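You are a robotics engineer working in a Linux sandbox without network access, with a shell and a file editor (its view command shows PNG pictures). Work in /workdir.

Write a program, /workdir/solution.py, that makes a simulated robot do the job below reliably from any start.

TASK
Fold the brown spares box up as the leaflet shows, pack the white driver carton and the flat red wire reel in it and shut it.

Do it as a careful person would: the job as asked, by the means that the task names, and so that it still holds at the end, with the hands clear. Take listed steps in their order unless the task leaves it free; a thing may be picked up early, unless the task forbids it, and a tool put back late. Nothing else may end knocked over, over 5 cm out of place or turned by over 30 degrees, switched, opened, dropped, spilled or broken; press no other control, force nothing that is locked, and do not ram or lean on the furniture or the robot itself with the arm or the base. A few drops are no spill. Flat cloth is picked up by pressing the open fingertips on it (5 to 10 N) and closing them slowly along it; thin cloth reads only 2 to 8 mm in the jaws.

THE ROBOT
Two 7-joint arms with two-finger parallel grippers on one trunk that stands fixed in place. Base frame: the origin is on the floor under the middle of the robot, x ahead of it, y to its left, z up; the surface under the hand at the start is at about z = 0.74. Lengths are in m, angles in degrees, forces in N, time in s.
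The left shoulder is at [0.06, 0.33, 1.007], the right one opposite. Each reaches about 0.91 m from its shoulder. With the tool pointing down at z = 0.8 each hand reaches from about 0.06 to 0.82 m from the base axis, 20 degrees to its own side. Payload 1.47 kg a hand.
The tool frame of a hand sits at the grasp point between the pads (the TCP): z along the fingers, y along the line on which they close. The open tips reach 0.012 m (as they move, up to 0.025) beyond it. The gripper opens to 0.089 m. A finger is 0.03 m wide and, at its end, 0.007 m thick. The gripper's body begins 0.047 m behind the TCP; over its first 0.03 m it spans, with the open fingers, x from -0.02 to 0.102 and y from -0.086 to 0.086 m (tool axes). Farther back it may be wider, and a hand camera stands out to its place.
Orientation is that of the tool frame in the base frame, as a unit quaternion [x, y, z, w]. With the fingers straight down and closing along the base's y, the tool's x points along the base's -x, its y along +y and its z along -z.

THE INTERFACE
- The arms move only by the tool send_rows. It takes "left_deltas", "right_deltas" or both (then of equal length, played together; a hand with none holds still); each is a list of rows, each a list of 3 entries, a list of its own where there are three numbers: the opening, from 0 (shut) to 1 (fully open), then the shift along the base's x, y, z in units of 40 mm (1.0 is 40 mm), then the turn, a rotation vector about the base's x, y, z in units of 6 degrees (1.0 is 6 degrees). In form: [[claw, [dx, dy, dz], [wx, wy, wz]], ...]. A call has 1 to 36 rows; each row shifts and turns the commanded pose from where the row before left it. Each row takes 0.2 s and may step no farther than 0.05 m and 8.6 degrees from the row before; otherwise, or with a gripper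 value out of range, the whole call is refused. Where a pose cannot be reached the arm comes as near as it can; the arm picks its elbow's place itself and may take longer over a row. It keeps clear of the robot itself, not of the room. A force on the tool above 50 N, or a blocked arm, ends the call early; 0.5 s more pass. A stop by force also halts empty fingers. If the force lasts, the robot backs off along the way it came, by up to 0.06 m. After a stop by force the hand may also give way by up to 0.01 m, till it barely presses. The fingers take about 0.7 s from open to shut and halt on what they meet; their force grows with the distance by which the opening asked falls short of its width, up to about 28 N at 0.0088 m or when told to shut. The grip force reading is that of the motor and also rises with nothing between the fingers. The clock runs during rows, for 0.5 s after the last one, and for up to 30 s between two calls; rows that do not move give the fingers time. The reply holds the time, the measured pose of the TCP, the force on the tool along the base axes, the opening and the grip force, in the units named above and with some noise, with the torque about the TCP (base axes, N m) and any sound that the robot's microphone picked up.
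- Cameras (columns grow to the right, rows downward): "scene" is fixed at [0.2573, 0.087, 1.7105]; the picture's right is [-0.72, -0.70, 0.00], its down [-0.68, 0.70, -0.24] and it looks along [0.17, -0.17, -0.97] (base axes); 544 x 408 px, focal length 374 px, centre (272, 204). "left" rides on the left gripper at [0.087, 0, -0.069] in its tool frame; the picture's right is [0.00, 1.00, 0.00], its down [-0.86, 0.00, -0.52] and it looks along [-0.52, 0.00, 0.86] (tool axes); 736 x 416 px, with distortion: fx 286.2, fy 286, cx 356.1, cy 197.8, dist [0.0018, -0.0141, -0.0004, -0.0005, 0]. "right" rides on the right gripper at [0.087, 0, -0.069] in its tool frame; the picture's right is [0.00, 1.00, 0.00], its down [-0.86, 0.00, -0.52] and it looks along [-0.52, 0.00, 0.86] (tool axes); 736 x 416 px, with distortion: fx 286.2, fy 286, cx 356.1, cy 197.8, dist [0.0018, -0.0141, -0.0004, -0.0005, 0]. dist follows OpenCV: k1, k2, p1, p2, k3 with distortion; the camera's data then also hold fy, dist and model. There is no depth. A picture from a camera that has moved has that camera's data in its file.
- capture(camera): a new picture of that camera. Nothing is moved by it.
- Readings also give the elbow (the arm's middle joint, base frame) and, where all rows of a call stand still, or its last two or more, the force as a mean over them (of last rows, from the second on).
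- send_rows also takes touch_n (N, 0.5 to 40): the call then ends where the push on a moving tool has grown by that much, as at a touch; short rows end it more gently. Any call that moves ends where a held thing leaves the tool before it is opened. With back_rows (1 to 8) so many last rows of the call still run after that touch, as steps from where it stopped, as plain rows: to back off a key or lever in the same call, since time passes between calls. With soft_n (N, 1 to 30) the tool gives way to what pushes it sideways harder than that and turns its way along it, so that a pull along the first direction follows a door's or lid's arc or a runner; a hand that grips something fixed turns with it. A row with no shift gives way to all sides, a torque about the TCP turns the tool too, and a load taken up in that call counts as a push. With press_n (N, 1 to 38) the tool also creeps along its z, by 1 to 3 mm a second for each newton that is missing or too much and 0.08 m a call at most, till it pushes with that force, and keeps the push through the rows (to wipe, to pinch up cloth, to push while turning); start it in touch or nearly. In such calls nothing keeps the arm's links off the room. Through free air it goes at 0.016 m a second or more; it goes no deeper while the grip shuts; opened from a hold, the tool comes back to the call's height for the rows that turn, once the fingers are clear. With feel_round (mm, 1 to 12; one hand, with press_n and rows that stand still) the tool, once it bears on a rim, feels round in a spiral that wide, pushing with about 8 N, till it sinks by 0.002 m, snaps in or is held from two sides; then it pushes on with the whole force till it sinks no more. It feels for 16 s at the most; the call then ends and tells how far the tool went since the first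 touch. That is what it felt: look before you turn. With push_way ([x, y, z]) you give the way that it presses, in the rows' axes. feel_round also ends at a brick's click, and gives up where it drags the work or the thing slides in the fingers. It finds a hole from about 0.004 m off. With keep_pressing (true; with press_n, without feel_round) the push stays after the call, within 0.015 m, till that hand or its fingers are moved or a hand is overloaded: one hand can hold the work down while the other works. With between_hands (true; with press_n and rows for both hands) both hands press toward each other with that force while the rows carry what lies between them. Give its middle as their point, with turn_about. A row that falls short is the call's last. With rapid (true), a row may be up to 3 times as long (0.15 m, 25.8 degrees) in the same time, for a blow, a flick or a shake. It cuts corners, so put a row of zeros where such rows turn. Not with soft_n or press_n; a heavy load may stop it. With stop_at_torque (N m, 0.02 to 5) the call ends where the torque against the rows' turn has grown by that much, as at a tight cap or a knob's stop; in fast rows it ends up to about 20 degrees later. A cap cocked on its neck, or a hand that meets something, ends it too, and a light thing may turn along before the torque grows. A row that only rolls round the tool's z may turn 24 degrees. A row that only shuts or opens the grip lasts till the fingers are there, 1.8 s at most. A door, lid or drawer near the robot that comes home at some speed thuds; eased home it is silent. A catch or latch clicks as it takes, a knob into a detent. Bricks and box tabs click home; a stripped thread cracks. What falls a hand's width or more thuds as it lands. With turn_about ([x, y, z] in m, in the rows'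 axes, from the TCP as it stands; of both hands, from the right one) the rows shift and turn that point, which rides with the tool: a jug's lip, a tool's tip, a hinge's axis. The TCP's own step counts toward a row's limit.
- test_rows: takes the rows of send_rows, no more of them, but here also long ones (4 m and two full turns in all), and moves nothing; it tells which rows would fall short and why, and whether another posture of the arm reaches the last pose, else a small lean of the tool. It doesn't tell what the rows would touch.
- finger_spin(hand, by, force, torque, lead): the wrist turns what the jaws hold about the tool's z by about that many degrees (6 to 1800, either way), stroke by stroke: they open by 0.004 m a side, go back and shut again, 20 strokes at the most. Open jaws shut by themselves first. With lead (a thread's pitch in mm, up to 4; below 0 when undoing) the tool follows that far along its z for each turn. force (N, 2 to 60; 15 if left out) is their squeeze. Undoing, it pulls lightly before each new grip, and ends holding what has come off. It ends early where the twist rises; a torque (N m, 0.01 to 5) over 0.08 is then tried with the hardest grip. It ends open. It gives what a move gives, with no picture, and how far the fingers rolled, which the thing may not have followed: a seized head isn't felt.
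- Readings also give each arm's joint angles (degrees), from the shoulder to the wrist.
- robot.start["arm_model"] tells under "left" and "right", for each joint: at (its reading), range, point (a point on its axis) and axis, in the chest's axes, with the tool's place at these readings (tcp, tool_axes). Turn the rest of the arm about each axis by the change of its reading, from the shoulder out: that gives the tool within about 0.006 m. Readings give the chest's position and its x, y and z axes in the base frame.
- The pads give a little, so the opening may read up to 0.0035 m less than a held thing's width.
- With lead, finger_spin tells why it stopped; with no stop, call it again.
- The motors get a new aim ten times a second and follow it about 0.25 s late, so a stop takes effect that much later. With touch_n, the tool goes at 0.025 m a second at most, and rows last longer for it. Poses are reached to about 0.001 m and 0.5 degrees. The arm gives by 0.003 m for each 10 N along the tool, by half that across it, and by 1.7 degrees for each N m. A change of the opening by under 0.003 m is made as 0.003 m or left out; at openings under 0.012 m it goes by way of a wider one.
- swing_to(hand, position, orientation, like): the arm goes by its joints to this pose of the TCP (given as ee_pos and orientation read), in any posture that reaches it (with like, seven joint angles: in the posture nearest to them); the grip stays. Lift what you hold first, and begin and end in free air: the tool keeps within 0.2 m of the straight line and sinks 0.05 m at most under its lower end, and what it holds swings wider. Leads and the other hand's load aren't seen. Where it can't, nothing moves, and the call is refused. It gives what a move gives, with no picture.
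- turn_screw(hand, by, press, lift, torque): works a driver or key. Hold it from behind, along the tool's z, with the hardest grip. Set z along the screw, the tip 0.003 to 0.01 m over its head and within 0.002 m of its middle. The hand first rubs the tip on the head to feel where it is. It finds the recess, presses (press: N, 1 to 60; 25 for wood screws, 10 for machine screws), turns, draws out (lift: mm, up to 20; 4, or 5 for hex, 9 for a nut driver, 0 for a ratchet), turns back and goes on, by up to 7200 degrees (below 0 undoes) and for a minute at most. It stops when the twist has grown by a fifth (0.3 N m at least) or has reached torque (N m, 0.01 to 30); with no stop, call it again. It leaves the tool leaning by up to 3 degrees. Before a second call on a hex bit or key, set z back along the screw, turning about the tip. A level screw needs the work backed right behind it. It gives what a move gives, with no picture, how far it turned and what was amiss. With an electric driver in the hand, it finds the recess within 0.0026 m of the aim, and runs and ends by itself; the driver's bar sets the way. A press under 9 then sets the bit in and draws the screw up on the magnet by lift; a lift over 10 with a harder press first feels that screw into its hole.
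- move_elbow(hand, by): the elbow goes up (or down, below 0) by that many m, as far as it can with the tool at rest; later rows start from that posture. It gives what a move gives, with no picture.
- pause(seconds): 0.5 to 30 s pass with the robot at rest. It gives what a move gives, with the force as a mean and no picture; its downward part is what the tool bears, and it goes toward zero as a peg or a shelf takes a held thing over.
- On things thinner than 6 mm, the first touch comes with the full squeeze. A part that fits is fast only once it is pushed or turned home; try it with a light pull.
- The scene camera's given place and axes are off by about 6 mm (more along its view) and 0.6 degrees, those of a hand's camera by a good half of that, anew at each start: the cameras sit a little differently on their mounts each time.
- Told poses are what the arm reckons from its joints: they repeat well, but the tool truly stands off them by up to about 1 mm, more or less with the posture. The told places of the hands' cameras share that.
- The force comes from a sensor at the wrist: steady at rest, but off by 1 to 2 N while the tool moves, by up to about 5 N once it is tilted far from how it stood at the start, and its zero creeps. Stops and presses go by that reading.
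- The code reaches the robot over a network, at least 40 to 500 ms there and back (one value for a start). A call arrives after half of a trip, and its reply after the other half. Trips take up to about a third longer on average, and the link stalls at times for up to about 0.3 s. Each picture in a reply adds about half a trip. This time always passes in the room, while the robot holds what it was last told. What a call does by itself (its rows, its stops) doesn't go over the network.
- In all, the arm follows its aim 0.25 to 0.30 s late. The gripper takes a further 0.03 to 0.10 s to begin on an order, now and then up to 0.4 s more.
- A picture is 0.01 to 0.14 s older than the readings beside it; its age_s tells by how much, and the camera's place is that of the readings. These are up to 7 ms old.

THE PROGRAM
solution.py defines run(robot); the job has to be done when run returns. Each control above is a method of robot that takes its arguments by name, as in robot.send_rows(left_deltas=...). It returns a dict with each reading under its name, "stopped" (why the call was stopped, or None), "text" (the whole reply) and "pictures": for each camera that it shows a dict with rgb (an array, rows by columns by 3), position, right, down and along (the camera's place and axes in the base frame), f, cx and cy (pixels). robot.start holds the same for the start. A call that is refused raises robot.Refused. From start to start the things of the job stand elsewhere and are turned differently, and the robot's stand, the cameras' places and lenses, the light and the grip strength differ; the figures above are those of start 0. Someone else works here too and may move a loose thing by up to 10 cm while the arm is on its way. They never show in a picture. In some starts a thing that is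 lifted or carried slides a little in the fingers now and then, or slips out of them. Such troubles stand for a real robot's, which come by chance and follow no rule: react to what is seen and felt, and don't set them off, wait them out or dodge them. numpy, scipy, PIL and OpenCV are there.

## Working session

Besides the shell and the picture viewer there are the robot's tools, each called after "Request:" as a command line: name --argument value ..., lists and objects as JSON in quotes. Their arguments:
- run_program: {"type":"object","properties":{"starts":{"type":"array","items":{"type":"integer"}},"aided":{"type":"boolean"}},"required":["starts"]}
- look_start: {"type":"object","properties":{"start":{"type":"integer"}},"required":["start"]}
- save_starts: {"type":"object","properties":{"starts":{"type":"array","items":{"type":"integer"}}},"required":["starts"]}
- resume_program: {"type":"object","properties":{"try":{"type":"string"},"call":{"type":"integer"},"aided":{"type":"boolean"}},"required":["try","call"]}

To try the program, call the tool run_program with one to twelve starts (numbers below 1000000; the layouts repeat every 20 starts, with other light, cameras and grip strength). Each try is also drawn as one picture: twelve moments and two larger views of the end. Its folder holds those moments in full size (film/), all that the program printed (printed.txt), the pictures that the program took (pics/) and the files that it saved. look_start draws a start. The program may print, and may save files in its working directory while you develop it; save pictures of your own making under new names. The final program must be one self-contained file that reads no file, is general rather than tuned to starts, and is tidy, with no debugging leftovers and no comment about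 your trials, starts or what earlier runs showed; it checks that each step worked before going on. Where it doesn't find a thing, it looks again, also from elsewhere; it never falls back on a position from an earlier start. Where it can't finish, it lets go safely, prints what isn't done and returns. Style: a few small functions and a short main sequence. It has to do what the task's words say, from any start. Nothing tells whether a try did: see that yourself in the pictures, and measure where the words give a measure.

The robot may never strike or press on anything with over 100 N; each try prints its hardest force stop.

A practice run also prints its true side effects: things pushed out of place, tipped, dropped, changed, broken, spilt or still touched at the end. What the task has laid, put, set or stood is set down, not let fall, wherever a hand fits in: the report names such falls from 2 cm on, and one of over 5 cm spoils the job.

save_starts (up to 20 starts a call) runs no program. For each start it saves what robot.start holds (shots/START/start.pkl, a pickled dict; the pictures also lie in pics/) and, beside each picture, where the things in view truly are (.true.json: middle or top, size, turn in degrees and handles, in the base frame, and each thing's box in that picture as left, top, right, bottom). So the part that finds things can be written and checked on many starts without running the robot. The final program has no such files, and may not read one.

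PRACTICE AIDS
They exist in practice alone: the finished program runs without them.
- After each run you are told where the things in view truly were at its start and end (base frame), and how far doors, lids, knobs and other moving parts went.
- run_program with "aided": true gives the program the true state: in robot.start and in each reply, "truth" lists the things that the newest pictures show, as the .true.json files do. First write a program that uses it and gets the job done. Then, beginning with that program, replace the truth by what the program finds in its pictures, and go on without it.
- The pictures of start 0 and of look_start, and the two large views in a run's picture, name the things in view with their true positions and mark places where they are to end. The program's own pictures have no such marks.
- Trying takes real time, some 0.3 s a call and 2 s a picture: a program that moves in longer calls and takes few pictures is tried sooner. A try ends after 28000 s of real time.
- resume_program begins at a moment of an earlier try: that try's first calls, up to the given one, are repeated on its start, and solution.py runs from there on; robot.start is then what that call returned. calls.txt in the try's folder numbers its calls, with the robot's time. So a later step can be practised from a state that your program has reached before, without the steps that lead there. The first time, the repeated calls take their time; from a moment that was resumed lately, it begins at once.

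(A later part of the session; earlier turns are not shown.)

View /workdir/tmp/fin086.png

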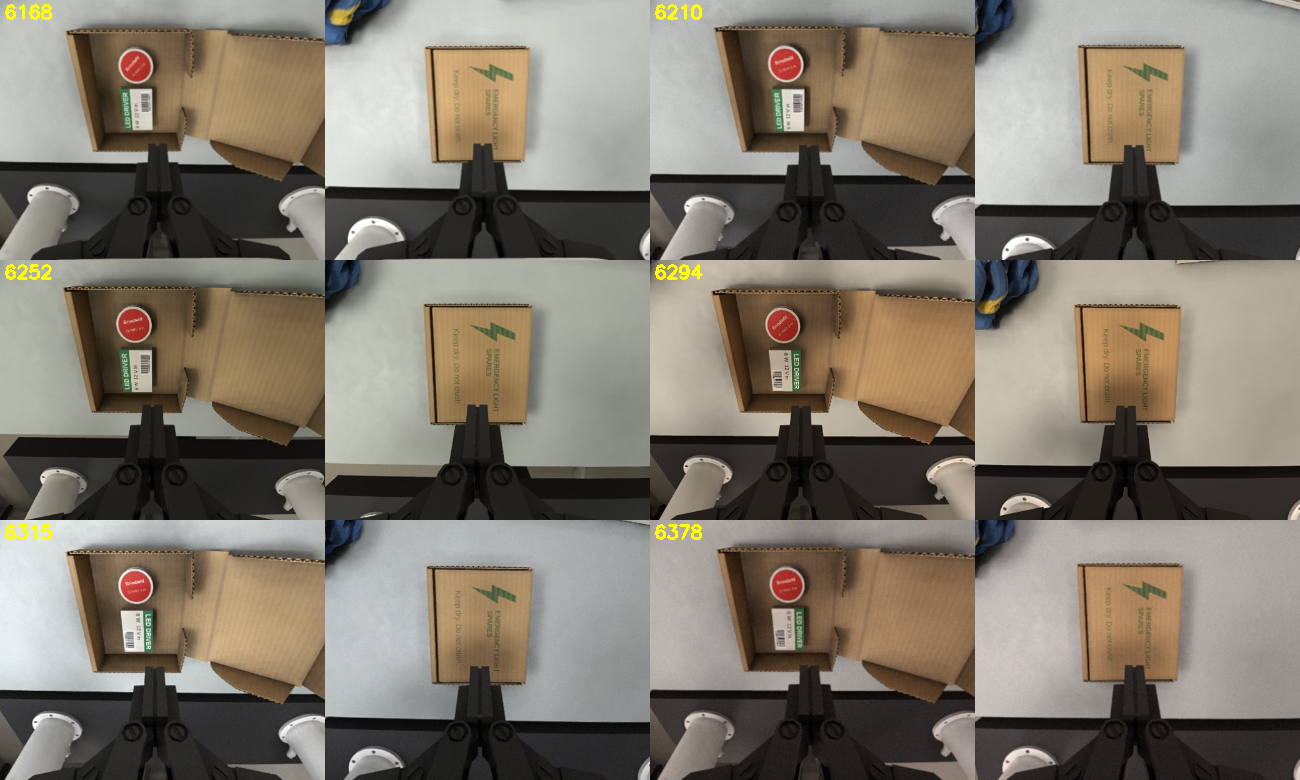

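Request:
run_program --starts '[6000,6021,6042,6063,6084,6105,6126]'

```text
start 6000: the program ran to its end; ended at 1135 s after 568 calls; force stops 0; side effects: none; picture: runs/087_start6000/film.png
truly, at the start (base frame, m): brown spares box middle [0.463, -0.128, 0.741], turned 169.0 degrees; white driver carton middle [0.403, 0.142, 0.748], turned -105.0 degrees; brown spares box inside top [0.462, -0.13, 0.743], turned 169.0 degrees; flat red wire reel middle [0.507, 0.115, 0.748], turned -106.0 degrees; brown spares box inner wall middle [0.495, 0.034, 0.741], turned to -0.0 degrees (shut 90.0, open 0.0); brown spares box wall top middle [0.489, 0.005, 0.741], turned to -0.0 degrees (shut 90.0, open 0.0); brown spares box right front ear middle [0.366, -0.004, 0.741], turned to -0.0 degrees (shut 90.0, open 0.0); brown spares box back wall middle [0.443, -0.23, 0.741], turned to -0.0 degrees (shut 90.0, open 0.0); brown spares box front wall middle [0.483, -0.026, 0.741], turned to -0.0 degrees (shut 90.0, open 0.0); brown spares box right back ear middle [0.326, -0.206, 0.741], turned to 0.0 degrees (shut 90.0, open 0.0); brown spares box right side middle [0.346, -0.105, 0.741], turned to -0.0 degrees (shut 90.0, open 0.0); blue workshop t-shirt middle [0.628, 0.308, 0.784], its own corners (two of the hem, then the upper outer ends) [[0.722, 0.316, 0.744], [0.618, 0.289, 0.742], [0.708, 0.437, 0.752], [0.697, 0.248, 0.741]], the middle of its top edge [0.517, 0.34, 0.744], 12% lying open; brown spares box lid middle [0.423, -0.327, 0.741], turned to 0.0 degrees (shut 90.0, open 0.0); brown spares box left back ear middle [0.56, -0.252, 0.741], turned to 0.0 degrees (shut 90.0, open 0.0); brown spares box right lid wing middle [0.317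, -0.31, 0.741], turned to 0.0 degrees (shut 90.0, open 0.0); brown spares box left side middle [0.58, -0.151, 0.741], turned to -0.0 degrees (shut 90.0, open 0.0)
truly, at the end (base frame, m): brown spares box middle [0.446, 0.112, 0.741], turned 180.0 degrees; brown spares box wall top middle [0.446, 0.185, 0.797], turned to 88.5 degrees (shut 90.0, open 0.0); brown spares box lid middle [0.446, 0.105, 0.796], turned to 92.9 degrees (shut 90.0, open 0.0); brown spares box lid flap middle [0.446, 0.177, 0.772], turned to 86.9 degrees (shut 90.0, open 0.0); brown spares box inner wall middle [0.446, 0.182, 0.77], turned to 90.7 degrees (shut 90.0, open 0.0); brown spares box front wall middle [0.446, 0.189, 0.769], turned to 89.5 degrees (shut 90.0, open 0.0); brown spares box left lid wing middle [0.534, 0.108, 0.775], turned to 88.1 degrees (shut 90.0, open 0.0); brown spares box right lid wing middle [0.358, 0.108, 0.775], turned to 88.1 degrees (shut 90.0, open 0.0); brown spares box left side middle [0.538, 0.112, 0.769], turned to 89.4 degrees (shut 90.0, open 0.0); brown spares box right side middle [0.354, 0.112, 0.769], turned to 89.4 degrees (shut 90.0, open 0.0); brown spares box back wall middle [0.446, 0.034, 0.769], turned to 87.7 degrees (shut 90.0, open 0.0); blue workshop t-shirt middle [0.628, 0.308, 0.783], its own corners (two of the hem, then the upper outer ends) [[0.722, 0.316, 0.744], [0.618, 0.289, 0.742], [0.708, 0.437, 0.752], [0.697, 0.248, 0.741]], the middle of its top edge [0.517, 0.34, 0.744], 12% lying open; box leaflet middle [0.733, -0.211, 0.873], turned -94.0 degrees
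truly, parts that move: brown spares box inner wall turns from 90 (shut) to 0 (open) degrees: -0 at the start, -7.7 to 110.3 on the way, 90.7 at the end; brown spares box wall top turns from 90 (shut) to 0 (open) degrees: -0 at the start, -0 to 112.2 on the way, 88.5 at the end; brown spares box right front ear turns from 90 (shut) to 0 (open) degrees: -0 at the start, -4.3 to 162.8 on the way, 89.6 at the end; brown spares box back wall turns from 90 (shut) to 0 (open) degrees: -0 at the start, -0.4 to 90.5 on the way, 87.7 at the end; brown spares box front wall turns from 90 (shut) to 0 (open) degrees: -0 at the start, -0 to 91 on the way, 89.5 at the end; brown spares box right back ear turns from 90 (shut) to 0 (open) degrees: 0 at the start, -4.3 to 164.6 on the way, 89.4 at the end; brown spares box right side turns from 90 (shut) to 0 (open) degrees: -0 at the start, -0 to 136.7 on the way, 89.4 at the end; brown spares box lid turns from 90 (shut) to 0 (open) degrees: 0 at the start, -0.4 to 92.9 on the way, 92.9 at the end
The box is folded, packed and shut.

start 6021: the program ran to its end; ended at 1177 s after 583 calls; force stops 1, the hardest at 50 N; side effects: none; picture: runs/087_start6021/film.png
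truly, at the start (base frame, m): brown spares box middle [0.452, -0.155, 0.741], turned 175.0 degrees; white driver carton middle [0.385, 0.108, 0.748], turned 44.0 degrees; brown spares box inside top [0.452, -0.157, 0.743], turned 175.0 degrees; flat red wire reel middle [0.51, 0.082, 0.748], turned -85.0 degrees; brown spares box back wall middle [0.444, -0.259, 0.741], turned to -0.0 degrees (shut 90.0, open 0.0); brown spares box right back ear middle [0.325, -0.248, 0.741], turned to 0.0 degrees (shut 90.0, open 0.0); brown spares box right side middle [0.334, -0.146, 0.741], turned to -0.0 degrees (shut 90.0, open 0.0); brown spares box inner wall middle [0.466, 0.01, 0.741], turned to -0.0 degrees (shut 90.0, open 0.0); brown spares box lid middle [0.436, -0.358, 0.741], turned to 0.0 degrees (shut 90.0, open 0.0); brown spares box right lid wing middle [0.328, -0.352, 0.741], turned to 0.0 degrees (shut 90.0, open 0.0); brown spares box left back ear middle [0.563, -0.267, 0.741], turned to 0.0 degrees (shut 90.0, open 0.0); brown spares box right front ear middle [0.342, -0.043, 0.741], turned to -0.0 degrees (shut 90.0, open 0.0); brown spares box wall top middle [0.464, -0.021, 0.741], turned to -0.0 degrees (shut 90.0, open 0.0); brown spares box left side middle [0.571, -0.165, 0.741], turned to -0.0 degrees (shut 90.0, open 0.0); brown spares box front wall middle [0.461, -0.051, 0.741], turned to -0.0 degrees (shut 90.0, open 0.0); brown spares box left lid wing middle [0.543, -0.37, 0.741], turned to 0.0 degrees (shut 90.0, open 0.0)
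truly, at the end (base frame, m): brown spares box middle [0.413, 0.114, 0.741], turned -180.0 degrees; brown spares box wall top middle [0.413, 0.187, 0.797], turned to 88.6 degrees (shut 90.0, open 0.0); brown spares box lid middle [0.413, 0.106, 0.796], turned to 92.3 degrees (shut 90.0, open 0.0); brown spares box lid flap middle [0.413, 0.179, 0.773], turned to 87.5 degrees (shut 90.0, open 0.0); brown spares box inner wall middle [0.413, 0.183, 0.77], turned to 90.6 degrees (shut 90.0, open 0.0); brown spares box front wall middle [0.413, 0.19, 0.769], turned to 89.5 degrees (shut 90.0, open 0.0); brown spares box right lid wing middle [0.325, 0.11, 0.776], turned to 88.0 degrees (shut 90.0, open 0.0); brown spares box left lid wing middle [0.501, 0.11, 0.776], turned to 88.0 degrees (shut 90.0, open 0.0); brown spares box right side middle [0.321, 0.113, 0.769], turned to 89.3 degrees (shut 90.0, open 0.0); brown spares box left side middle [0.505, 0.114, 0.769], turned to 89.3 degrees (shut 90.0, open 0.0); brown spares box back wall middle [0.413, 0.036, 0.769], turned to 87.7 degrees (shut 90.0, open 0.0); brown spares box left back ear middle [0.476, 0.04, 0.769], turned to 89.5 degrees (shut 90.0, open 0.0); blue workshop t-shirt middle [0.628, 0.307, 0.783], its own corners (two of the hem, then the upper outer ends) [[0.722, 0.316, 0.744], [0.618, 0.289, 0.742], [0.708, 0.437, 0.752], [0.697, 0.248, 0.741]], the middle of its top edge [0.517, 0.34, 0.744], 12% lying open; box leaflet middle [0.723, -0.129, 0.873], turned -84.0 degrees
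truly, parts that move: brown spares box back wall turns from 90 (shut) to 0 (open) degrees: -0 at the start, -0.1 to 90.5 on the way, 87.7 at the end; brown spares box right back ear turns from 90 (shut) to 0 (open) degrees: 0 at the start, -6.3 to 160.3 on the way, 89.5 at the end; brown spares box right side turns from 90 (shut) to 0 (open) degrees: -0 at the start, -0 to 137.8 on the way, 89.3 at the end; brown spares box inner wall turns from 90 (shut) to 0 (open) degrees: -0 at the start, -6.8 to 108.8 on the way, 90.6 at the end; brown spares box lid turns from 90 (shut) to 0 (open) degrees: 0 at the start, -0.4 to 92.3 on the way, 92.3 at the end; brown spares box right lid wing turns from 90 (shut) to 0 (open) degrees: 0 at the start, 0 to 165.1 on the way, 88 at the end; brown spares box left back ear turns from 90 (shut) to 0 (open) degrees: 0 at the start, -13.4 to 161.9 on the way, 89.5 at the end; brown spares box right front ear turns from 90 (shut) to 0 (open) degrees: -0 at the start, -6.3 to 163.8 on the way, 89.6 at the end
Trouble: the right arm ran into something.
The box is folded, packed and shut.

start 6042: the program ran to its end; ended at 1081 s after 543 calls; force stops 0; side effects: none; picture: runs/087_start6042/film.png
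truly, at the start (base frame, m): brown spares box middle [0.468, -0.173, 0.741], turned 174.0 degrees; white driver carton middle [0.354, 0.113, 0.748], turned 61.0 degrees; brown spares box inside top [0.468, -0.175, 0.743], turned 174.0 degrees; flat red wire reel middle [0.468, 0.126, 0.748], turned -73.0 degrees; brown spares box inner wall middle [0.486, -0.009, 0.741], turned to -0.0 degrees (shut 90.0, open 0.0); brown spares box back wall middle [0.457, -0.277, 0.741], turned to -0.0 degrees (shut 90.0, open 0.0); brown spares box right side middle [0.35, -0.161, 0.741], turned to -0.0 degrees (shut 90.0, open 0.0); brown spares box right back ear middle [0.339, -0.263, 0.741], turned to 0.0 degrees (shut 90.0, open 0.0); brown spares box wall top middle [0.483, -0.039, 0.741], turned to -0.0 degrees (shut 90.0, open 0.0); brown spares box front wall middle [0.479, -0.07, 0.741], turned to -0.0 degrees (shut 90.0, open 0.0); brown spares box lid middle [0.447, -0.376, 0.741], turned to 0.0 degrees (shut 90.0, open 0.0); brown spares box right front ear middle [0.361, -0.059, 0.741], turned to -0.0 degrees (shut 90.0, open 0.0); brown spares box right lid wing middle [0.339, -0.367, 0.741], turned to 0.0 degrees (shut 90.0, open 0.0); brown spares box left side middle [0.587, -0.186, 0.741], turned to -0.0 degrees (shut 90.0, open 0.0); brown spares box left back ear middle [0.576, -0.288, 0.741], turned to 0.0 degrees (shut 90.0, open 0.0); blue workshop t-shirt middle [0.628, 0.358, 0.784], its own corners (two of the hem, then the upper outer ends) [[0.722, 0.366, 0.744], [0.618, 0.339, 0.742], [0.708, 0.487, 0.752], [0.697, 0.298, 0.741]], the middle of its top edge [0.517, 0.39, 0.744], 12% lying open
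truly, at the end (base frame, m): brown spares box middle [0.438, 0.112, 0.741], turned -180.0 degrees; brown spares box wall top middle [0.438, 0.186, 0.797], turned to 87.2 degrees (shut 90.0, open 0.0); brown spares box lid middle [0.438, 0.105, 0.796], turned to 92.4 degrees (shut 90.0, open 0.0); brown spares box lid flap middle [0.438, 0.178, 0.773], turned to 87.4 degrees (shut 90.0, open 0.0); brown spares box inner wall middle [0.438, 0.182, 0.77], turned to 92.1 degrees (shut 90.0, open 0.0); brown spares box front wall middle [0.438, 0.189, 0.769], turned to 89.5 degrees (shut 90.0, open 0.0); brown spares box left lid wing middle [0.526, 0.109, 0.775], turned to 88.0 degrees (shut 90.0, open 0.0); brown spares box right lid wing middle [0.35, 0.108, 0.775], turned to 88.0 degrees (shut 90.0, open 0.0); brown spares box left side middle [0.53, 0.113, 0.769], turned to 89.3 degrees (shut 90.0, open 0.0); brown spares box right side middle [0.346, 0.112, 0.769], turned to 89.3 degrees (shut 90.0, open 0.0); brown spares box back wall middle [0.438, 0.035, 0.769], turned to 87.7 degrees (shut 90.0, open 0.0); blue workshop t-shirt middle [0.628, 0.358, 0.783], its own corners (two of the hem, then the upper outer ends) [[0.722, 0.366, 0.744], [0.618, 0.339, 0.742], [0.708, 0.487, 0.752], [0.697, 0.298, 0.741]], the middle of its top edge [0.517, 0.39, 0.744], 12% lying open; box leaflet middle [0.724, -0.149, 0.873], turned -93.0 degrees
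truly, parts that move: brown spares box inner wall turns from 90 (shut) to 0 (open) degrees: -0 at the start, -7.2 to 109.4 on the way, 92.1 at the end; brown spares box back wall turns from 90 (shut) to 0 (open) degrees: -0 at the start, -0.1 to 90.5 on the way, 87.7 at the end; brown spares box right side turns from 90 (shut) to 0 (open) degrees: -0 at the start, -0 to 138.1 on the way, 89.3 at the end; brown spares box right back ear turns from 90 (shut) to 0 (open) degrees: 0 at the start, -7.1 to 160.8 on the way, 89.6 at the end; brown spares box wall top turns from 90 (shut) to 0 (open) degrees: -0 at the start, -0 to 110 on the way, 87.2 at the end; brown spares box front wall turns from 90 (shut) to 0 (open) degrees: -0 at the start, -0 to 90.9 on the way, 89.5 at the end; brown spares box lid turns from 90 (shut) to 0 (open) degrees: 0 at the start, -0.4 to 92.4 on the way, 92.4 at the end; brown spares box right front ear turns from 90 (shut) to 0 (open) degrees: -0 at the start, -7.1 to 158.4 on the way, 89.6 at the end
The box is folded, packed and shut.

start 6063: the program ran to its end; ended at 1125 s after 556 calls; force stops 0; side effects: none; picture: runs/087_start6063/film.png
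truly, at the start (base frame, m): brown spares box middle [0.41, -0.131, 0.741], turned -179.0 degrees; white driver carton middle [0.314, 0.166, 0.748], turned 118.0 degrees; brown spares box inside top [0.41, -0.133, 0.743], turned -179.0 degrees; flat red wire reel middle [0.443, 0.146, 0.748], turned -95.0 degrees; blue workshop t-shirt middle [0.578, 0.358, 0.784], its own corners (two of the hem, then the upper outer ends) [[0.672, 0.366, 0.744], [0.568, 0.339, 0.742], [0.658, 0.487, 0.752], [0.647, 0.298, 0.741]], the middle of its top edge [0.467, 0.39, 0.744], 12% lying open; brown spares box back wall middle [0.412, -0.236, 0.741], turned to -0.0 degrees (shut 90.0, open 0.0); brown spares box inner wall middle [0.407, 0.034, 0.741], turned to -0.0 degrees (shut 90.0, open 0.0); box leaflet middle [0.669, -0.206, 0.873], turned -87.0 degrees; brown spares box left back ear middle [0.531, -0.231, 0.741], turned to 0.0 degrees (shut 90.0, open 0.0); brown spares box left side middle [0.529, -0.129, 0.741], turned to -0.0 degrees (shut 90.0, open 0.0); brown spares box wall top middle [0.407, 0.004, 0.741], turned to -0.0 degrees (shut 90.0, open 0.0); brown spares box right back ear middle [0.293, -0.236, 0.741], turned to 0.0 degrees (shut 90.0, open 0.0); brown spares box right side middle [0.291, -0.134, 0.741], turned to -0.0 degrees (shut 90.0, open 0.0); brown spares box lid middle [0.414, -0.335, 0.741], turned to 0.0 degrees (shut 90.0, open 0.0); brown spares box front wall middle [0.408, -0.027, 0.741], turned to -0.0 degrees (shut 90.0, open 0.0); brown spares box left lid wing middle [0.522, -0.336, 0.741], turned to 0.0 degrees (shut 90.0, open 0.0)
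truly, at the end (base frame, m): brown spares box middle [0.402, 0.15, 0.741], turned 180.0 degrees; white driver carton middle [0.367, 0.15, 0.751], turned 179.0 degrees; brown spares box inside top [0.402, 0.148, 0.743], turned 180.0 degrees; flat red wire reel middle [0.446, 0.149, 0.751], turned -86.0 degrees; brown spares box wall top middle [0.402, 0.223, 0.797], turned to 89.3 degrees (shut 90.0, open 0.0); brown spares box inner wall middle [0.402, 0.219, 0.769], turned to 89.9 degrees (shut 90.0, open 0.0); brown spares box front wall middle [0.402, 0.226, 0.769], turned to 89.5 degrees (shut 90.0, open 0.0); brown spares box right front ear middle [0.34, 0.223, 0.769], turned to 89.6 degrees (shut 90.0, open 0.0); brown spares box right side middle [0.31, 0.15, 0.769], turned to 89.2 degrees (shut 90.0, open 0.0); brown spares box left side middle [0.494, 0.149, 0.769], turned to 89.2 degrees (shut 90.0, open 0.0); brown spares box right back ear middle [0.339, 0.074, 0.769], turned to 85.7 degrees (shut 90.0, open 0.0); brown spares box left back ear middle [0.465, 0.073, 0.769], turned to 83.8 degrees (shut 90.0, open 0.0); brown spares box back wall middle [0.402, 0.046, 0.746], turned to 8.8 degrees (shut 90.0, open 0.0); brown spares box right lid wing middle [0.311, -0.011, 0.822], turned to 79.5 degrees (shut 90.0, open 0.0); brown spares box left lid wing middle [0.493, -0.012, 0.822], turned to 79.5 degrees (shut 90.0, open 0.0); brown spares box lid flap middle [0.402, -0.061, 0.884], turned to 60.7 degrees (shut 90.0, open 0.0)
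truly, parts that move: brown spares box back wall turns from 90 (shut) to 0 (open) degrees: -0 at the start, -0.1 to 90.5 on the way, 8.8 at the end; brown spares box inner wall turns from 90 (shut) to 0 (open) degrees: -0 at the start, -8.2 to 108.4 on the way, 89.9 at the end; brown spares box left back ear turns from 90 (shut) to 0 (open) degrees: 0 at the start, -14 to 160.5 on the way, 83.8 at the end; brown spares box left side turns from 90 (shut) to 0 (open) degrees: -0 at the start, -0 to 141.5 on the way, 89.2 at the end; brown spares box wall top turns from 90 (shut) to 0 (open) degrees: -0 at the start, -0 to 113.1 on the way, 89.3 at the end; brown spares box right back ear turns from 90 (shut) to 0 (open) degrees: 0 at the start, -6.4 to 163.4 on the way, 85.7 at the end; brown spares box right side turns from 90 (shut) to 0 (open) degrees: -0 at the start, -0 to 137.8 on the way, 89.2 at the end; brown spares box lid turns from 90 (shut) to 0 (open) degrees: 0 at the start, -0.4 to 101.2 on the way, 43 at the end
The box is folded, packed and shut.

start 6084: the program ran to its end; ended at 1063 s after 543 calls; force stops 0; side effects: none; picture: runs/087_start6084/film.png
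truly, at the start (base frame, m): brown spares box middle [0.458, -0.166, 0.741], turned -172.0 degrees; white driver carton middle [0.4, 0.123, 0.748], turned 112.0 degrees; brown spares box inside top [0.458, -0.167, 0.743], turned -172.0 degrees; flat red wire reel middle [0.503, 0.099, 0.748], turned -79.0 degrees; brown spares box back wall middle [0.473, -0.269, 0.741], turned to -0.0 degrees (shut 90.0, open 0.0); brown spares box lid middle [0.486, -0.367, 0.741], turned to 0.0 degrees (shut 90.0, open 0.0); brown spares box right back ear middle [0.354, -0.284, 0.741], turned to 0.0 degrees (shut 90.0, open 0.0); brown spares box left back ear middle [0.59, -0.251, 0.741], turned to 0.0 degrees (shut 90.0, open 0.0); brown spares box inner wall middle [0.435, -0.002, 0.741], turned to -0.0 degrees (shut 90.0, open 0.0); brown spares box right side middle [0.34, -0.182, 0.741], turned to -0.0 degrees (shut 90.0, open 0.0); brown spares box right lid wing middle [0.38, -0.385, 0.741], turned to 0.0 degrees (shut 90.0, open 0.0); brown spares box left lid wing middle [0.594, -0.355, 0.741], turned to 0.0 degrees (shut 90.0, open 0.0); brown spares box left side middle [0.576, -0.149, 0.741], turned to -0.0 degrees (shut 90.0, open 0.0); brown spares box wall top middle [0.439, -0.032, 0.741], turned to -0.0 degrees (shut 90.0, open 0.0); blue workshop t-shirt middle [0.628, 0.308, 0.784], its own corners (two of the hem, then the upper outer ends) [[0.722, 0.316, 0.744], [0.618, 0.289, 0.742], [0.708, 0.437, 0.752], [0.697, 0.248, 0.741]], the middle of its top edge [0.517, 0.34, 0.744], 12% lying open; brown spares box front wall middle [0.444, -0.062, 0.741], turned to -0.0 degrees (shut 90.0, open 0.0)
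truly, at the end (base frame, m): brown spares box middle [0.401, 0.108, 0.741], turned -179.0 degrees; brown spares box wall top middle [0.4, 0.181, 0.797], turned to 89.6 degrees (shut 90.0, open 0.0); brown spares box lid middle [0.401, 0.1, 0.796], turned to 92.6 degrees (shut 90.0, open 0.0); brown spares box lid flap middle [0.4, 0.173, 0.773], turned to 87.2 degrees (shut 90.0, open 0.0); brown spares box inner wall middle [0.4, 0.177, 0.769], turned to 89.7 degrees (shut 90.0, open 0.0); brown spares box front wall middle [0.4, 0.184, 0.769], turned to 89.5 degrees (shut 90.0, open 0.0); brown spares box left lid wing middle [0.489, 0.105, 0.775], turned to 88.1 degrees (shut 90.0, open 0.0); brown spares box right lid wing middle [0.313, 0.103, 0.775], turned to 88.1 degrees (shut 90.0, open 0.0); brown spares box left side middle [0.493, 0.109, 0.769], turned to 89.3 degrees (shut 90.0, open 0.0); brown spares box right side middle [0.309, 0.106, 0.769], turned to 89.3 degrees (shut 90.0, open 0.0); brown spares box back wall middle [0.402, 0.03, 0.769], turned to 87.7 degrees (shut 90.0, open 0.0); brown spares box left back ear middle [0.464, 0.035, 0.769], turned to 89.5 degrees (shut 90.0, open 0.0); blue workshop t-shirt middle [0.628, 0.308, 0.784], its own corners (two of the hem, then the upper outer ends) [[0.722, 0.316, 0.744], [0.618, 0.289, 0.742], [0.708, 0.437, 0.752], [0.697, 0.248, 0.741]], the middle of its top edge [0.517, 0.34, 0.744], 12% lying open; box leaflet middle [0.726, -0.13, 0.873], turned -75.0 degrees
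truly, parts that move: brown spares box back wall turns from 90 (shut) to 0 (open) degrees: -0 at the start, -0.3 to 90.5 on the way, 87.7 at the end; brown spares box lid turns from 90 (shut) to 0 (open) degrees: 0 at the start, -0.4 to 92.6 on the way, 92.6 at the end; brown spares box right back ear turns from 90 (shut) to 0 (open) degrees: 0 at the start, -6.2 to 162.8 on the way, 89.5 at the end; brown spares box left back ear turns from 90 (shut) to 0 (open) degrees: 0 at the start, -13.9 to 159.4 on the way, 89.5 at the end; brown spares box inner wall turns from 90 (shut) to 0 (open) degrees: -0 at the start, -7.8 to 108.4 on the way, 89.7 at the end; brown spares box right side turns from 90 (shut) to 0 (open) degrees: -0 at the start, -0 to 137.7 on the way, 89.3 at the end; brown spares box right lid wing turns from 90 (shut) to 0 (open) degrees: 0 at the start, 0 to 161.2 on the way, 88.1 at the end; brown spares box left lid wing turns from 90 (shut) to 0 (open) degrees: 0 at the start, 0 to 163.7 on the way, 88.1 at the end
The box is folded, packed and shut.

start 6105: the program ran to its end; ended at 1102 s after 554 calls; force stops 0; side effects: none; picture: runs/087_start6105/film.png
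truly, at the start (base frame, m): brown spares box middle [0.4, -0.166, 0.741], turned -177.0 degrees; white driver carton middle [0.301, 0.095, 0.748], turned 130.0 degrees; brown spares box inside top [0.4, -0.168, 0.743], turned -177.0 degrees; flat red wire reel middle [0.426, 0.161, 0.748], turned -89.0 degrees; brown spares box left back ear middle [0.525, -0.262, 0.741], turned to 0.0 degrees (shut 90.0, open 0.0); brown spares box back wall middle [0.406, -0.27, 0.741], turned to -0.0 degrees (shut 90.0, open 0.0); brown spares box left side middle [0.519, -0.159, 0.741], turned to -0.0 degrees (shut 90.0, open 0.0); brown spares box left lid wing middle [0.52, -0.366, 0.741], turned to 0.0 degrees (shut 90.0, open 0.0); brown spares box lid middle [0.412, -0.369, 0.741], turned to 0.0 degrees (shut 90.0, open 0.0); brown spares box left front ear middle [0.514, -0.057, 0.741], turned to -0.0 degrees (shut 90.0, open 0.0); brown spares box front wall middle [0.395, -0.062, 0.741], turned to -0.0 degrees (shut 90.0, open 0.0); brown spares box right back ear middle [0.287, -0.275, 0.741], turned to 0.0 degrees (shut 90.0, open 0.0); brown spares box right side middle [0.281, -0.172, 0.741], turned to -0.0 degrees (shut 90.0, open 0.0); box leaflet middle [0.689, -0.05, 0.873], turned -78.0 degrees; brown spares box wall top middle [0.393, -0.031, 0.741], turned to -0.0 degrees (shut 90.0, open 0.0); brown spares box right lid wing middle [0.304, -0.378, 0.741], turned to 0.0 degrees (shut 90.0, open 0.0)
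truly, at the end (base frame, m): brown spares box middle [0.378, 0.111, 0.741], turned -179.0 degrees; brown spares box wall top middle [0.377, 0.185, 0.797], turned to 87.6 degrees (shut 90.0, open 0.0); brown spares box lid middle [0.378, 0.104, 0.796], turned to 93.0 degrees (shut 90.0, open 0.0); brown spares box lid flap middle [0.377, 0.176, 0.771], turned to 86.8 degrees (shut 90.0, open 0.0); brown spares box inner wall middle [0.377, 0.181, 0.77], turned to 91.6 degrees (shut 90.0, open 0.0); brown spares box front wall middle [0.377, 0.188, 0.769], turned to 89.5 degrees (shut 90.0, open 0.0); brown spares box left lid wing middle [0.466, 0.109, 0.774], turned to 88.1 degrees (shut 90.0, open 0.0); brown spares box right lid wing middle [0.29, 0.106, 0.774], turned to 88.1 degrees (shut 90.0, open 0.0); brown spares box left side middle [0.47, 0.113, 0.769], turned to 89.4 degrees (shut 90.0, open 0.0); brown spares box right side middle [0.286, 0.11, 0.769], turned to 89.4 degrees (shut 90.0, open 0.0); brown spares box back wall middle [0.379, 0.034, 0.769], turned to 87.8 degrees (shut 90.0, open 0.0); brown spares box left back ear middle [0.441, 0.039, 0.769], turned to 89.6 degrees (shut 90.0, open 0.0); blue workshop t-shirt middle [0.578, 0.358, 0.784], its own corners (two of the hem, then the upper outer ends) [[0.672, 0.366, 0.744], [0.568, 0.339, 0.742], [0.658, 0.487, 0.752], [0.647, 0.298, 0.741]], the middle of its top edge [0.467, 0.39, 0.744], 12% lying open; box leaflet middle [0.689, -0.05, 0.873], turned -78.0 degrees
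truly, parts that move: brown spares box left back ear turns from 90 (shut) to 0 (open) degrees: 0 at the start, -13.6 to 161.3 on the way, 89.6 at the end; brown spares box back wall turns from 90 (shut) to 0 (open) degrees: -0 at the start, -0.5 to 90.5 on the way, 87.8 at the end; brown spares box left side turns from 90 (shut) to 0 (open) degrees: -0 at the start, -0 to 141.3 on the way, 89.4 at the end; brown spares box left lid wing turns from 90 (shut) to 0 (open) degrees: 0 at the start, 0 to 163.1 on the way, 88.1 at the end; brown spares box lid turns from 90 (shut) to 0 (open) degrees: 0 at the start, -0.4 to 93 on the way, 93 at the end; brown spares box left front ear turns from 90 (shut) to 0 (open) degrees: -0 at the start, -13.6 to 162.3 on the way, 89.6 at the end; brown spares box front wall turns from 90 (shut) to 0 (open) degrees: -0 at the start, -0 to 91.1 on the way, 89.5 at the end; brown spares box right back ear turns from 90 (shut) to 0 (open) degrees: 0 at the start, -8 to 160.9 on the way, 89.6 at the end
The box is folded, packed and shut.

start 6126: the program ran to its end; ended at 1049 s after 551 calls; force stops 0; side effects: none; picture: runs/087_start6126/film.png
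truly, at the start (base frame, m): brown spares box middle [0.413, -0.108, 0.741], turned 160.0 degrees; white driver carton middle [0.335, 0.16, 0.748], turned 133.0 degrees; brown spares box inside top [0.412, -0.11, 0.743], turned 160.0 degrees; flat red wire reel middle [0.447, 0.158, 0.748], turned -82.0 degrees; blue workshop t-shirt middle [0.578, 0.358, 0.784], its own corners (two of the hem, then the upper outer ends) [[0.672, 0.366, 0.744], [0.568, 0.339, 0.742], [0.658, 0.487, 0.752], [0.647, 0.298, 0.741]], the middle of its top edge [0.467, 0.39, 0.744], 12% lying open; brown spares box inner wall middle [0.468, 0.048, 0.741], turned to -0.0 degrees (shut 90.0, open 0.0); brown spares box back wall middle [0.378, -0.207, 0.741], turned to -0.0 degrees (shut 90.0, open 0.0); brown spares box left side middle [0.525, -0.148, 0.741], turned to -0.0 degrees (shut 90.0, open 0.0); brown spares box wall top middle [0.458, 0.019, 0.741], turned to -0.0 degrees (shut 90.0, open 0.0); brown spares box left back ear middle [0.491, -0.245, 0.741], turned to 0.0 degrees (shut 90.0, open 0.0); box leaflet middle [0.684, -0.089, 0.873], turned -90.0 degrees; brown spares box front wall middle [0.448, -0.01, 0.741], turned to -0.0 degrees (shut 90.0, open 0.0); brown spares box left front ear middle [0.559, -0.051, 0.741], turned to -0.0 degrees (shut 90.0, open 0.0); brown spares box right side middle [0.301, -0.068, 0.741], turned to -0.0 degrees (shut 90.0, open 0.0); brown spares box right front ear middle [0.335, 0.028, 0.741], turned to -0.0 degrees (shut 90.0, open 0.0); brown spares box right back ear middle [0.266, -0.165, 0.741], turned to 0.0 degrees (shut 90.0, open 0.0)
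truly, at the end (base frame, m): brown spares box middle [0.398, 0.112, 0.741], turned -180.0 degrees; brown spares box wall top middle [0.397, 0.186, 0.797], turned to 89.2 degrees (shut 90.0, open 0.0); brown spares box lid middle [0.398, 0.105, 0.796], turned to 92.4 degrees (shut 90.0, open 0.0); brown spares box lid flap middle [0.397, 0.177, 0.773], turned to 87.3 degrees (shut 90.0, open 0.0); brown spares box inner wall middle [0.397, 0.182, 0.769], turned to 90.0 degrees (shut 90.0, open 0.0); brown spares box front wall middle [0.397, 0.189, 0.769], turned to 89.5 degrees (shut 90.0, open 0.0); brown spares box left lid wing middle [0.485, 0.109, 0.775], turned to 88.0 degrees (shut 90.0, open 0.0); brown spares box right lid wing middle [0.31, 0.108, 0.775], turned to 88.0 degrees (shut 90.0, open 0.0); brown spares box left side middle [0.49, 0.112, 0.769], turned to 89.3 degrees (shut 90.0, open 0.0); brown spares box right side middle [0.306, 0.112, 0.769], turned to 89.3 degrees (shut 90.0, open 0.0); brown spares box back wall middle [0.398, 0.034, 0.769], turned to 87.7 degrees (shut 90.0, open 0.0); brown spares box left back ear middle [0.461, 0.039, 0.769], turned to 89.5 degrees (shut 90.0, open 0.0); blue workshop t-shirt middle [0.578, 0.357, 0.783], its own corners (two of the hem, then the upper outer ends) [[0.672, 0.366, 0.744], [0.568, 0.339, 0.742], [0.658, 0.487, 0.752], [0.647, 0.298, 0.741]], the middle of its top edge [0.467, 0.39, 0.744], 12% lying open; box leaflet middle [0.689, -0.09, 0.873], turned -90.0 degrees
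truly, parts that move: brown spares box inner wall turns from 90 (shut) to 0 (open) degrees: -0 at the start, -7.1 to 108.3 on the way, 90 at the end; brown spares box back wall turns from 90 (shut) to 0 (open) degrees: -0 at the start, -0.3 to 90.5 on the way, 87.7 at the end; brown spares box left side turns from 90 (shut) to 0 (open) degrees: -0 at the start, -0 to 141.6 on the way, 89.3 at the end; brown spares box wall top turns from 90 (shut) to 0 (open) degrees: -0 at the start, -0 to 112 on the way, 89.2 at the end; brown spares box left back ear turns from 90 (shut) to 0 (open) degrees: 0 at the start, -14.2 to 161 on the way, 89.5 at the end; brown spares box front wall turns from 90 (shut) to 0 (open) degrees: -0 at the start, -0 to 91.1 on the way, 89.5 at the end; brown spares box left front ear turns from 90 (shut) to 0 (open) degrees: -0 at the start, -14.2 to 160.2 on the way, 89.6 at the end; brown spares box right side turns from 90 (shut) to 0 (open) degrees: -0 at the start, -0 to 138.8 on the way, 89.3 at the end
The box is folded, packed and shut.
```

View /workdir/runs/087_start6063/film.png

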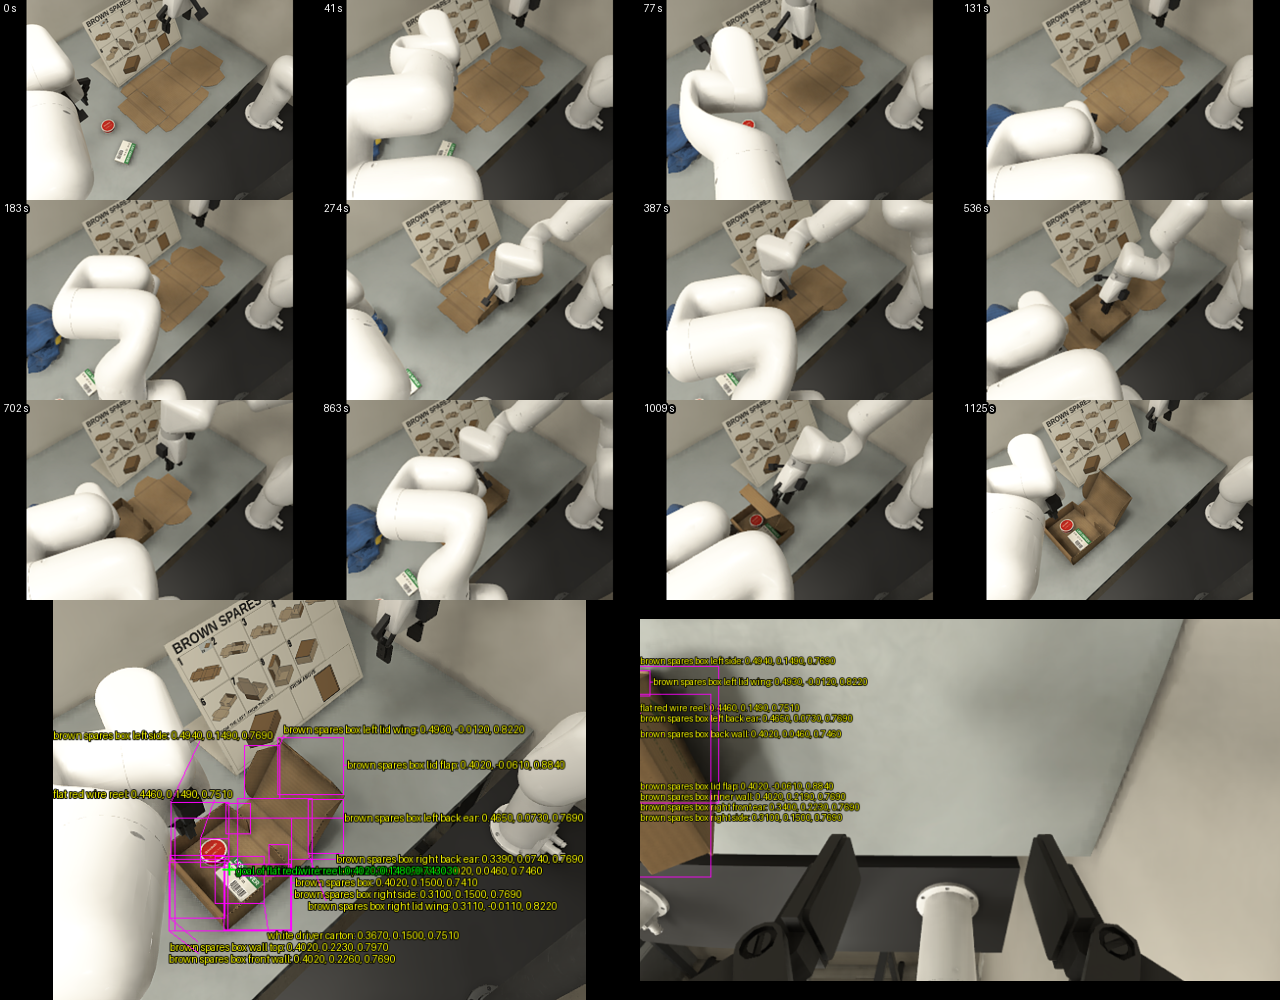

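```bash
cd /workdir && ls runs/087_start6063 runs/087_start6063/film && ls runs/087_start6063/pics | grep png | tail -20 && tail -90 runs/087_start6063/calls.txt | cut -c1-220; cat bd ex lf sm
```

```text
runs/087_start6063:
calls.txt
film
film.png
pics
printed.txt
solution.py

runs/087_start6063/film:
00_0s.png
01_41s.png
02_77s.png
03_131s.png
04_183s.png
05_274s.png
06_387s.png
07_536s.png
08_702s.png
09_863s.png
10_1009s.png
11_1125s.png
292_left.png
320_left.png
376_right.png
395_right.png
415_right.png
429_right.png
440_right.png
445_right.png
464_right.png
470_right.png
489_right.png
497_left.png
504_left.png
509_left.png
524_left.png
528_left.png
544_left.png
549_left.png
577_left.png
604_left.png
467 937.7 s send_rows
468 939.1 s send_rows
469 940.0 s send_rows
470 940.2 s capture
471 941.4 s send_rows
472 944.5 s send_rows
473 945.4 s send_rows
474 945.5 s capture
475 946.9 s send_rows
476 952.2 s send_rows
477 954.3 s send_rows
478 955.3 s send_rows
479 957.8 s send_rows
480 959.1 s send_rows
481 961.0 s send_rows
482 965.4 s send_rows
483 969.1 s send_rows
484 971.0 s send_rows
485 971.9 s send_rows
486 973.4 s send_rows
487 974.9 s send_rows
488 975.8 s send_rows
489 975.9 s capture
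490 977.1 s send_rows
491 978.0 s send_rows
492 979.3 s send_rows
493 980.2 s send_rows
494 980.4 s capture
495 985.9 s send_rows
496 987.6 s send_rows
497 990.1 s swing_to
498 992.0 s send_rows
499 999.9 s send_rows
500 1001.8 s send_rows
501 1003.3 s send_rows
502 1005.2 s send_rows
503 1007.3 s send_rows
504 1009.2 s send_rows
505 1010.7 s send_rows
506 1012.0 s send_rows
507 1013.3 s send_rows
508 1014.4 s send_rows
509 1016.1 s send_rows
510 1020.6 s send_rows
511 1023.1 s send_rows
512 1026.2 s send_rows
513 1030.5 s send_rows
514 1031.6 s send_rows
515 1033.1 s send_rows
516 1034.1 s send_rows
517 1035.2 s send_rows
518 1038.5 s send_rows
519 1041.6 s send_rows
520 1042.5 s send_rows
521 1042.7 s capture
522 1048.9 s send_rows
523 1050.6 s send_rows
524 1052.2 s swing_to
525 1054.2 s send_rows
526 1062.0 s send_rows
527 1064.0 s send_rows
528 1065.5 s send_rows
529 1067.2 s send_rows
530 1069.3 s send_rows
531 1071.0 s send_rows
532 1072.7 s send_rows
533 1074.1 s send_rows
534 1075.8 s send_rows
535 1077.4 s send_rows
536 1079.1 s send_rows
537 1083.6 s send_rows
538 1087.0 s send_rows
539 1090.1 s send_rows
540 1092.7 s send_rows
541 1094.6 s send_rows
542 1095.5 s send_rows
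543 1096.4 s send_rows
544 1099.8 s send_rows
545 1102.9 s send_rows
546 1103.8 s send_rows
547 1104.0 s capture
548 1110.8 s send_rows
549 1115.5 s send_rows
550 1116.5 s send_rows
551 1117.6 s send_rows
552 1119.7 s send_rows
553 1120.6 s send_rows
554 1122.3 s send_rows
555 1123.2 s send_rows
556 1124.6 s send_rows
#!/usr/bin/env python3
"""bd [last] | bd RUN first [last] | bd final"""
import sys,glob,json,py_compile
a=sys.argv[1:]; src=''.join(open(f'/workdir/src/{f}.py').read() for f in ('a_base','b_see','c_steps')); cfg={}
if a!=['final']:
    if len(a)==1: cfg['last']=int(a[0])
    if len(a)>=2:
        d=(glob.glob(f'/workdir/runs/{a[0]}') or sorted(glob.glob(f'/workdir/runs/{a[0]}*')))[-1]
        l=[l for l in open(d+'/printed.txt') if l.startswith(f'#STEP {a[1]} ')][0].split(' ',4)
        cfg={'first':int(a[1]),'call':int(l[3]),'state':json.loads(l[4])}
        if len(a)>2: cfg['last']=int(a[2])
        print(d.split('/')[-1],'call',cfg['call'])
    src+=f'\n_CFG = {cfg!r}\n'+open('/workdir/src/dbg.py').read()
open('/workdir/solution.py','w').write(src); py_compile.compile('/workdir/solution.py',doraise=True)
#!/usr/bin/env python3
"""ex RUN step call  < code   (body of exp(job), with L, R, peek)"""
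import sys,glob,json,py_compile,textwrap
a=sys.argv[1:]; src=''.join(open(f'/workdir/src/{f}.py').read() for f in ('a_base','b_see','c_steps'))
d=(glob.glob(f'/workdir/runs/{a[0]}') or sorted(glob.glob(f'/workdir/runs/{a[0]}*')))[-1]
l=[l for l in open(d+'/printed.txt') if l.startswith(f'#STEP {a[1]} ')][0].split(' ',4)
cfg={'first':0,'call':int(a[2]) if len(a)>2 else int(l[3]),'state':json.loads(l[4])}
if len(a)>2: cfg['state']['gaps']=None
print(d.split('/')[-1],'call',cfg['call'])
src+='\ndef exp(job):\n    L, R = job.left, job.right\n'+textwrap.indent(sys.stdin.read(),'    ')+'\nSTEPS = [exp]\ndef let_go(job): pass\ndef attempt(job, step): step(job); return True\n'
src+=f'\n_CFG = {cfg!r}\n'+open('/workdir/src/dbg.py').read()
open('/workdir/solution.py','w').write(src); py_compile.compile('/workdir/solution.py',doraise=True)
#!/bin/bash
# lf RUNPREFIX n : compact log
cd /workdir; for d in runs/$1*; do echo "== $d"; grep -v '^ *$' $d/printed.txt | grep -v '^#STEP' | tail -${2:-40} | sed 's/fw=90 iw=[0-9.]* //; s/wt=[0-9.]* //; s/[fn]s=89 //g; s/<attempt//; s/^ *//' | cut -c1-${3:-130}; done
#!/bin/bash
# summary of runs with this prefix
cd /workdir; for d in runs/$1*; do r=$(basename $d); echo "== $r $(grep -o '^#STEP [0-9]* [a-z_]* [0-9]*' $d/printed.txt | awk '{printf "%s:%s ", $2, $4}')"
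./lg $r 'Not done|Trouble|folded|blocked|limit|short|E-4[3-9]|Error|False|MOVED|lifted|carry.*left the' 40 | grep -v '^==' | grep -v 'rise<survey' | sed 's/TRUE.*MOVED/MOVED/' | cut -c1-${2:-170}; done
```

```bash
cd /workdir && ls runs/087_start6063/pics | grep png | tr '\n' ' ' && python3 -c "
import cv2,numpy as np
d='runs/087_start6063/'
fs=['pics/415_right.png','pics/429_right.png','pics/489_right.png','pics/497_left.png','pics/504_left.png','pics/544_left.png','pics/549_left.png','pics/577_left.png','pics/604_left.png']
ims=[]
for f in fs:
    im=cv2.imread(d+f); im=cv2.resize(im,(552,312)); cv2.putText(im,f[5:],(5,20),0,.6,(0,255,255),2); ims.append(im)
cv2.imwrite('tmp/m.png',np.vstack([np.hstack(ims[i:i+3]) for i in (0,3,6)]))
"; cat src/dbg.py
```

```text
000_left.png 000_right.png 000_scene.png 013_left.png 015_right.png 023_left.png 027_left.png 030_left.png 034_left.png 042_right.png 045_right.png 049_right.png 053_right.png 067_left.png 069_right.png 078_left.png 096_left.png 101_left.png 119_left.png 132_left.png 134_right.png 151_right.png 174_right.png 183_right.png 195_right.png 210_right.png 233_right.png 242_right.png 252_right.png 272_left.png 284_left.png 292_left.png 320_left.png 376_right.png 395_right.png 415_right.png 429_right.png 440_right.png 445_right.png 464_right.png 470_right.png 489_right.png 497_left.png 504_left.png 509_left.png 524_left.png 528_left.png 544_left.png 549_left.png 577_left.png 604_left.png 

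# ================================================================ development only
import sys as _sys, json as _json
np.set_printoptions(precision=1, suppress=True, linewidth=220)
_AB = {'right side':'near side','left side':'far side','right back ear':'near back ear','left back ear':'far back ear','right front ear':'near front ear','left front ear':'far front ear','right lid wing':'near wing','left lid wing':'far wing','lid flap':'flap'}
_ini = lambda n: ''.join(w[0] for w in n.split()) + ('l' if n == 'flap' else '')
class _Spy:
    def __init__(s, robot):
        s.r = robot; s.start = robot.start; s.Refused = robot.Refused; s.n = _CFG.get('call', 0); s.job = None; s.truth = {}; s.seen = {}
    def __getattr__(s, name):
        def call(**kw):
            r = getattr(s.r, name)(**kw); s.n += 1
            f = _sys._getframe(1); st = []
            while f and f.f_code.co_name != 'run': st.append(f.f_code.co_name); f = f.f_back
            st = [x for x in st if x not in ('g', 'call', 'peek', 'send', 'go', '<lambda>', '<listcomp>', 'shape')]
            out = f"{s.n} {'<'.join(st[:2])}"
            if name == 'capture':
                s.truth = {t['name'].replace('brown spares box', '').strip() or 'box': t for t in r.get('truth', [])}
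                if s.truth:
                    out += ' TRUE ' + ' '.join(f"{_ini(_AB.get(k, k))}={v['now']:.{int(k in ('wall top', 'inner wall'))}f}" for k, v in sorted(s.truth.items()) if 'now' in v and abs(v['now']) > 1.4 and not ('ear' in k and 84 < v['now'] < 92))
                    out += ''.join(f" {k[-6:]}({v['centre'][0]*1000:.0f},{v['centre'][1]*1000:.0f},{wrap(v['yaw']-180):.1f}{', tilt %s' % v['tilt'] if v.get('tilt') else ''})" for k, v in s.truth.items() if k == 'box' or k in ('white driver carton', 'flat red wire reel') and ('sight' in st or 'shut_lid' in st or 'survey' in st))
                    for k, v in s.truth.items():
                        if 'leaflet' in k or 'shirt' in k:
                            c = np.array(v['centre']) * 1000; o = s.seen.setdefault(k, c)
                            if np.linalg.norm(c - o) > 1.5: out += f' MOVED {k[-7:]} {c - o}'; s.seen[k] = c
                if s.job.box and {'look', 'overlook', 'shut_lid'} & set(st):
                    import pickle; pic = dict(r['pictures'][kw['camera']]); pic['rgb'] = cv2.imencode('.png', np.uint8(pic['rgb']))[1]
                    with open('looks.pkl', 'ab') as f: pickle.dump((s.n, st, pic, getattr(s.job, kw['camera']).mount.copy(), tuple(s.job.box), dict(s.job.angles), _sys._getframe(3).f_locals.get('name'), s.truth), f)
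            elif name != 'pause':
                side = kw.get('hand') or ('left' if 'left_deltas' in kw else 'right'); h = getattr(s.job, side); s.job.reply = {**s.job.reply, **r}
                b = s.job.box if s.job.box and 'near side' in s.job.angles or 'fold_panel' in st or 'pry' in st or 'bend' in st else BASE
                out += f" {side[0]} {b.local(h.tip())} F{rotation(-b.yaw*UP).apply(h.read('ft_force'))} g{h.opening():.1f}"
                q = h.read('joint angles'); X = h.read('elbow')[1] * 1000 - 110 * Rotation.from_euler('ZYZ', q[:3], degrees=True).apply([0, 1, 0])[1]
                if side == 'right': out += f" X{X:.0f}"
                if 'swing' in st or name == 'move_elbow' or side == 'right' and X < -465: out += f" q{np.int32(q)}"
                if r['stopped']: out += ' STOP ' + r['stopped'].split(': ', 1)[-1][:44].replace('the force on the tool changed by as much as ', 'touch')
                for l in r['text'].split('\n'):
                    if 'heard' in l or 'short by' in l: out += ' <<' + l.replace('hand out of reach, approached as far as the arm can', '')[:150]
            if name in ('capture', 'pause') and 'heard' in r['text']: out += ' <<' + [l for l in r['text'].split('\n') if 'heard' in l][0]
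            print('   ' + ' '.join(out.split()))
            return r
        return call
_fmt = lambda p: '(%.1f,%.1f,%.1f)' % tuple(p)
def _wrap_fn(name, show):
    fn = globals()[name]
    def g(*a, **k):
        r = fn(*a, **k); print(' *', name, show(r, *a)); return r
    g.__name__ = name; globals()[name] = g
_wrap_fn('fit_box', lambda r, *a: f"{_fmt(r[0])} {r[2]:.0f} " + ' '.join(f"{_ini(k)}={r[1][k]:.0f}" for k in (a[3] if len(a) > 3 else ()) if r[1].get(k)))
_wrap_fn('fit_angle', lambda r, *a: f'{a[3]} {r}')
_wrap_fn('fit_mount', lambda r, *a: f'{_fmt(r)} {a[0][0].mount*[1,1,1,10,10,10]}')
_wrap_fn('best_spot', lambda r, *a: _fmt(r))
_wrap_fn('sight', lambda r, *a: f'{a[1]} {_fmt(r)}')
_wrap_fn('pry', lambda r, *a: r)
def peek(hand, cam=None): hand.job.robot.capture(camera=cam or hand.side)
def peeking(hand):
    send = hand.send
    def g(*a): r = send(*a); peek(hand); return r
    hand.send = g
_run = run
def run(robot):
    spy = _Spy(robot); global Job, STEPS
    J = Job
    def make(r):
        j = spy.job = J(r); st = _CFG.get('state')
        if st:
            j.box = Place(*st['box']); j.goal = st['goal'] and Place(*st['goal']); j.angles = st['angles']; j.items = {k: Place(*v) for k, v in st['items'].items()}
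            for h, m, g in zip((j.left, j.right), st['mounts'], st['gaps'] or [0 if h.read('gripper_force') > 10 else h.gap for h in (j.left, j.right)]): h.mount[:] = m; h.gap = g
            j.clicks = st.get('clicks', 0); j.left.pressing, j.right.pressing = st.get('pressing', (False, False))
        return j
    Job = make
    def logged(i, step):
        def g(j):
            print('#STEP', i, step.__name__, spy.n, _json.dumps({'goal': j.goal and list(map(float, j.goal)), 'box': j.box and list(map(float, j.box)), 'angles': {k: float(v) for k, v in j.angles.items()}, 'items': {k: list(map(float, v)) for k, v in j.items.items()}, 'mounts': [j.left.mount.tolist(), j.right.mount.tolist()], 'clicks': j.clicks, 'pressing': [j.left.pressing, j.right.pressing], 'gaps': [float(j.left.gap), float(j.right.gap)]}))
            step(j)
        g.__name__ = step.__name__
        return g
    STEPS = [logged(i, f) for i, f in enumerate(STEPS)][_CFG.get('first', 0):_CFG.get('last', 99) + 1]
    try: _run(spy)
    finally: print(' ' * 2500)
```

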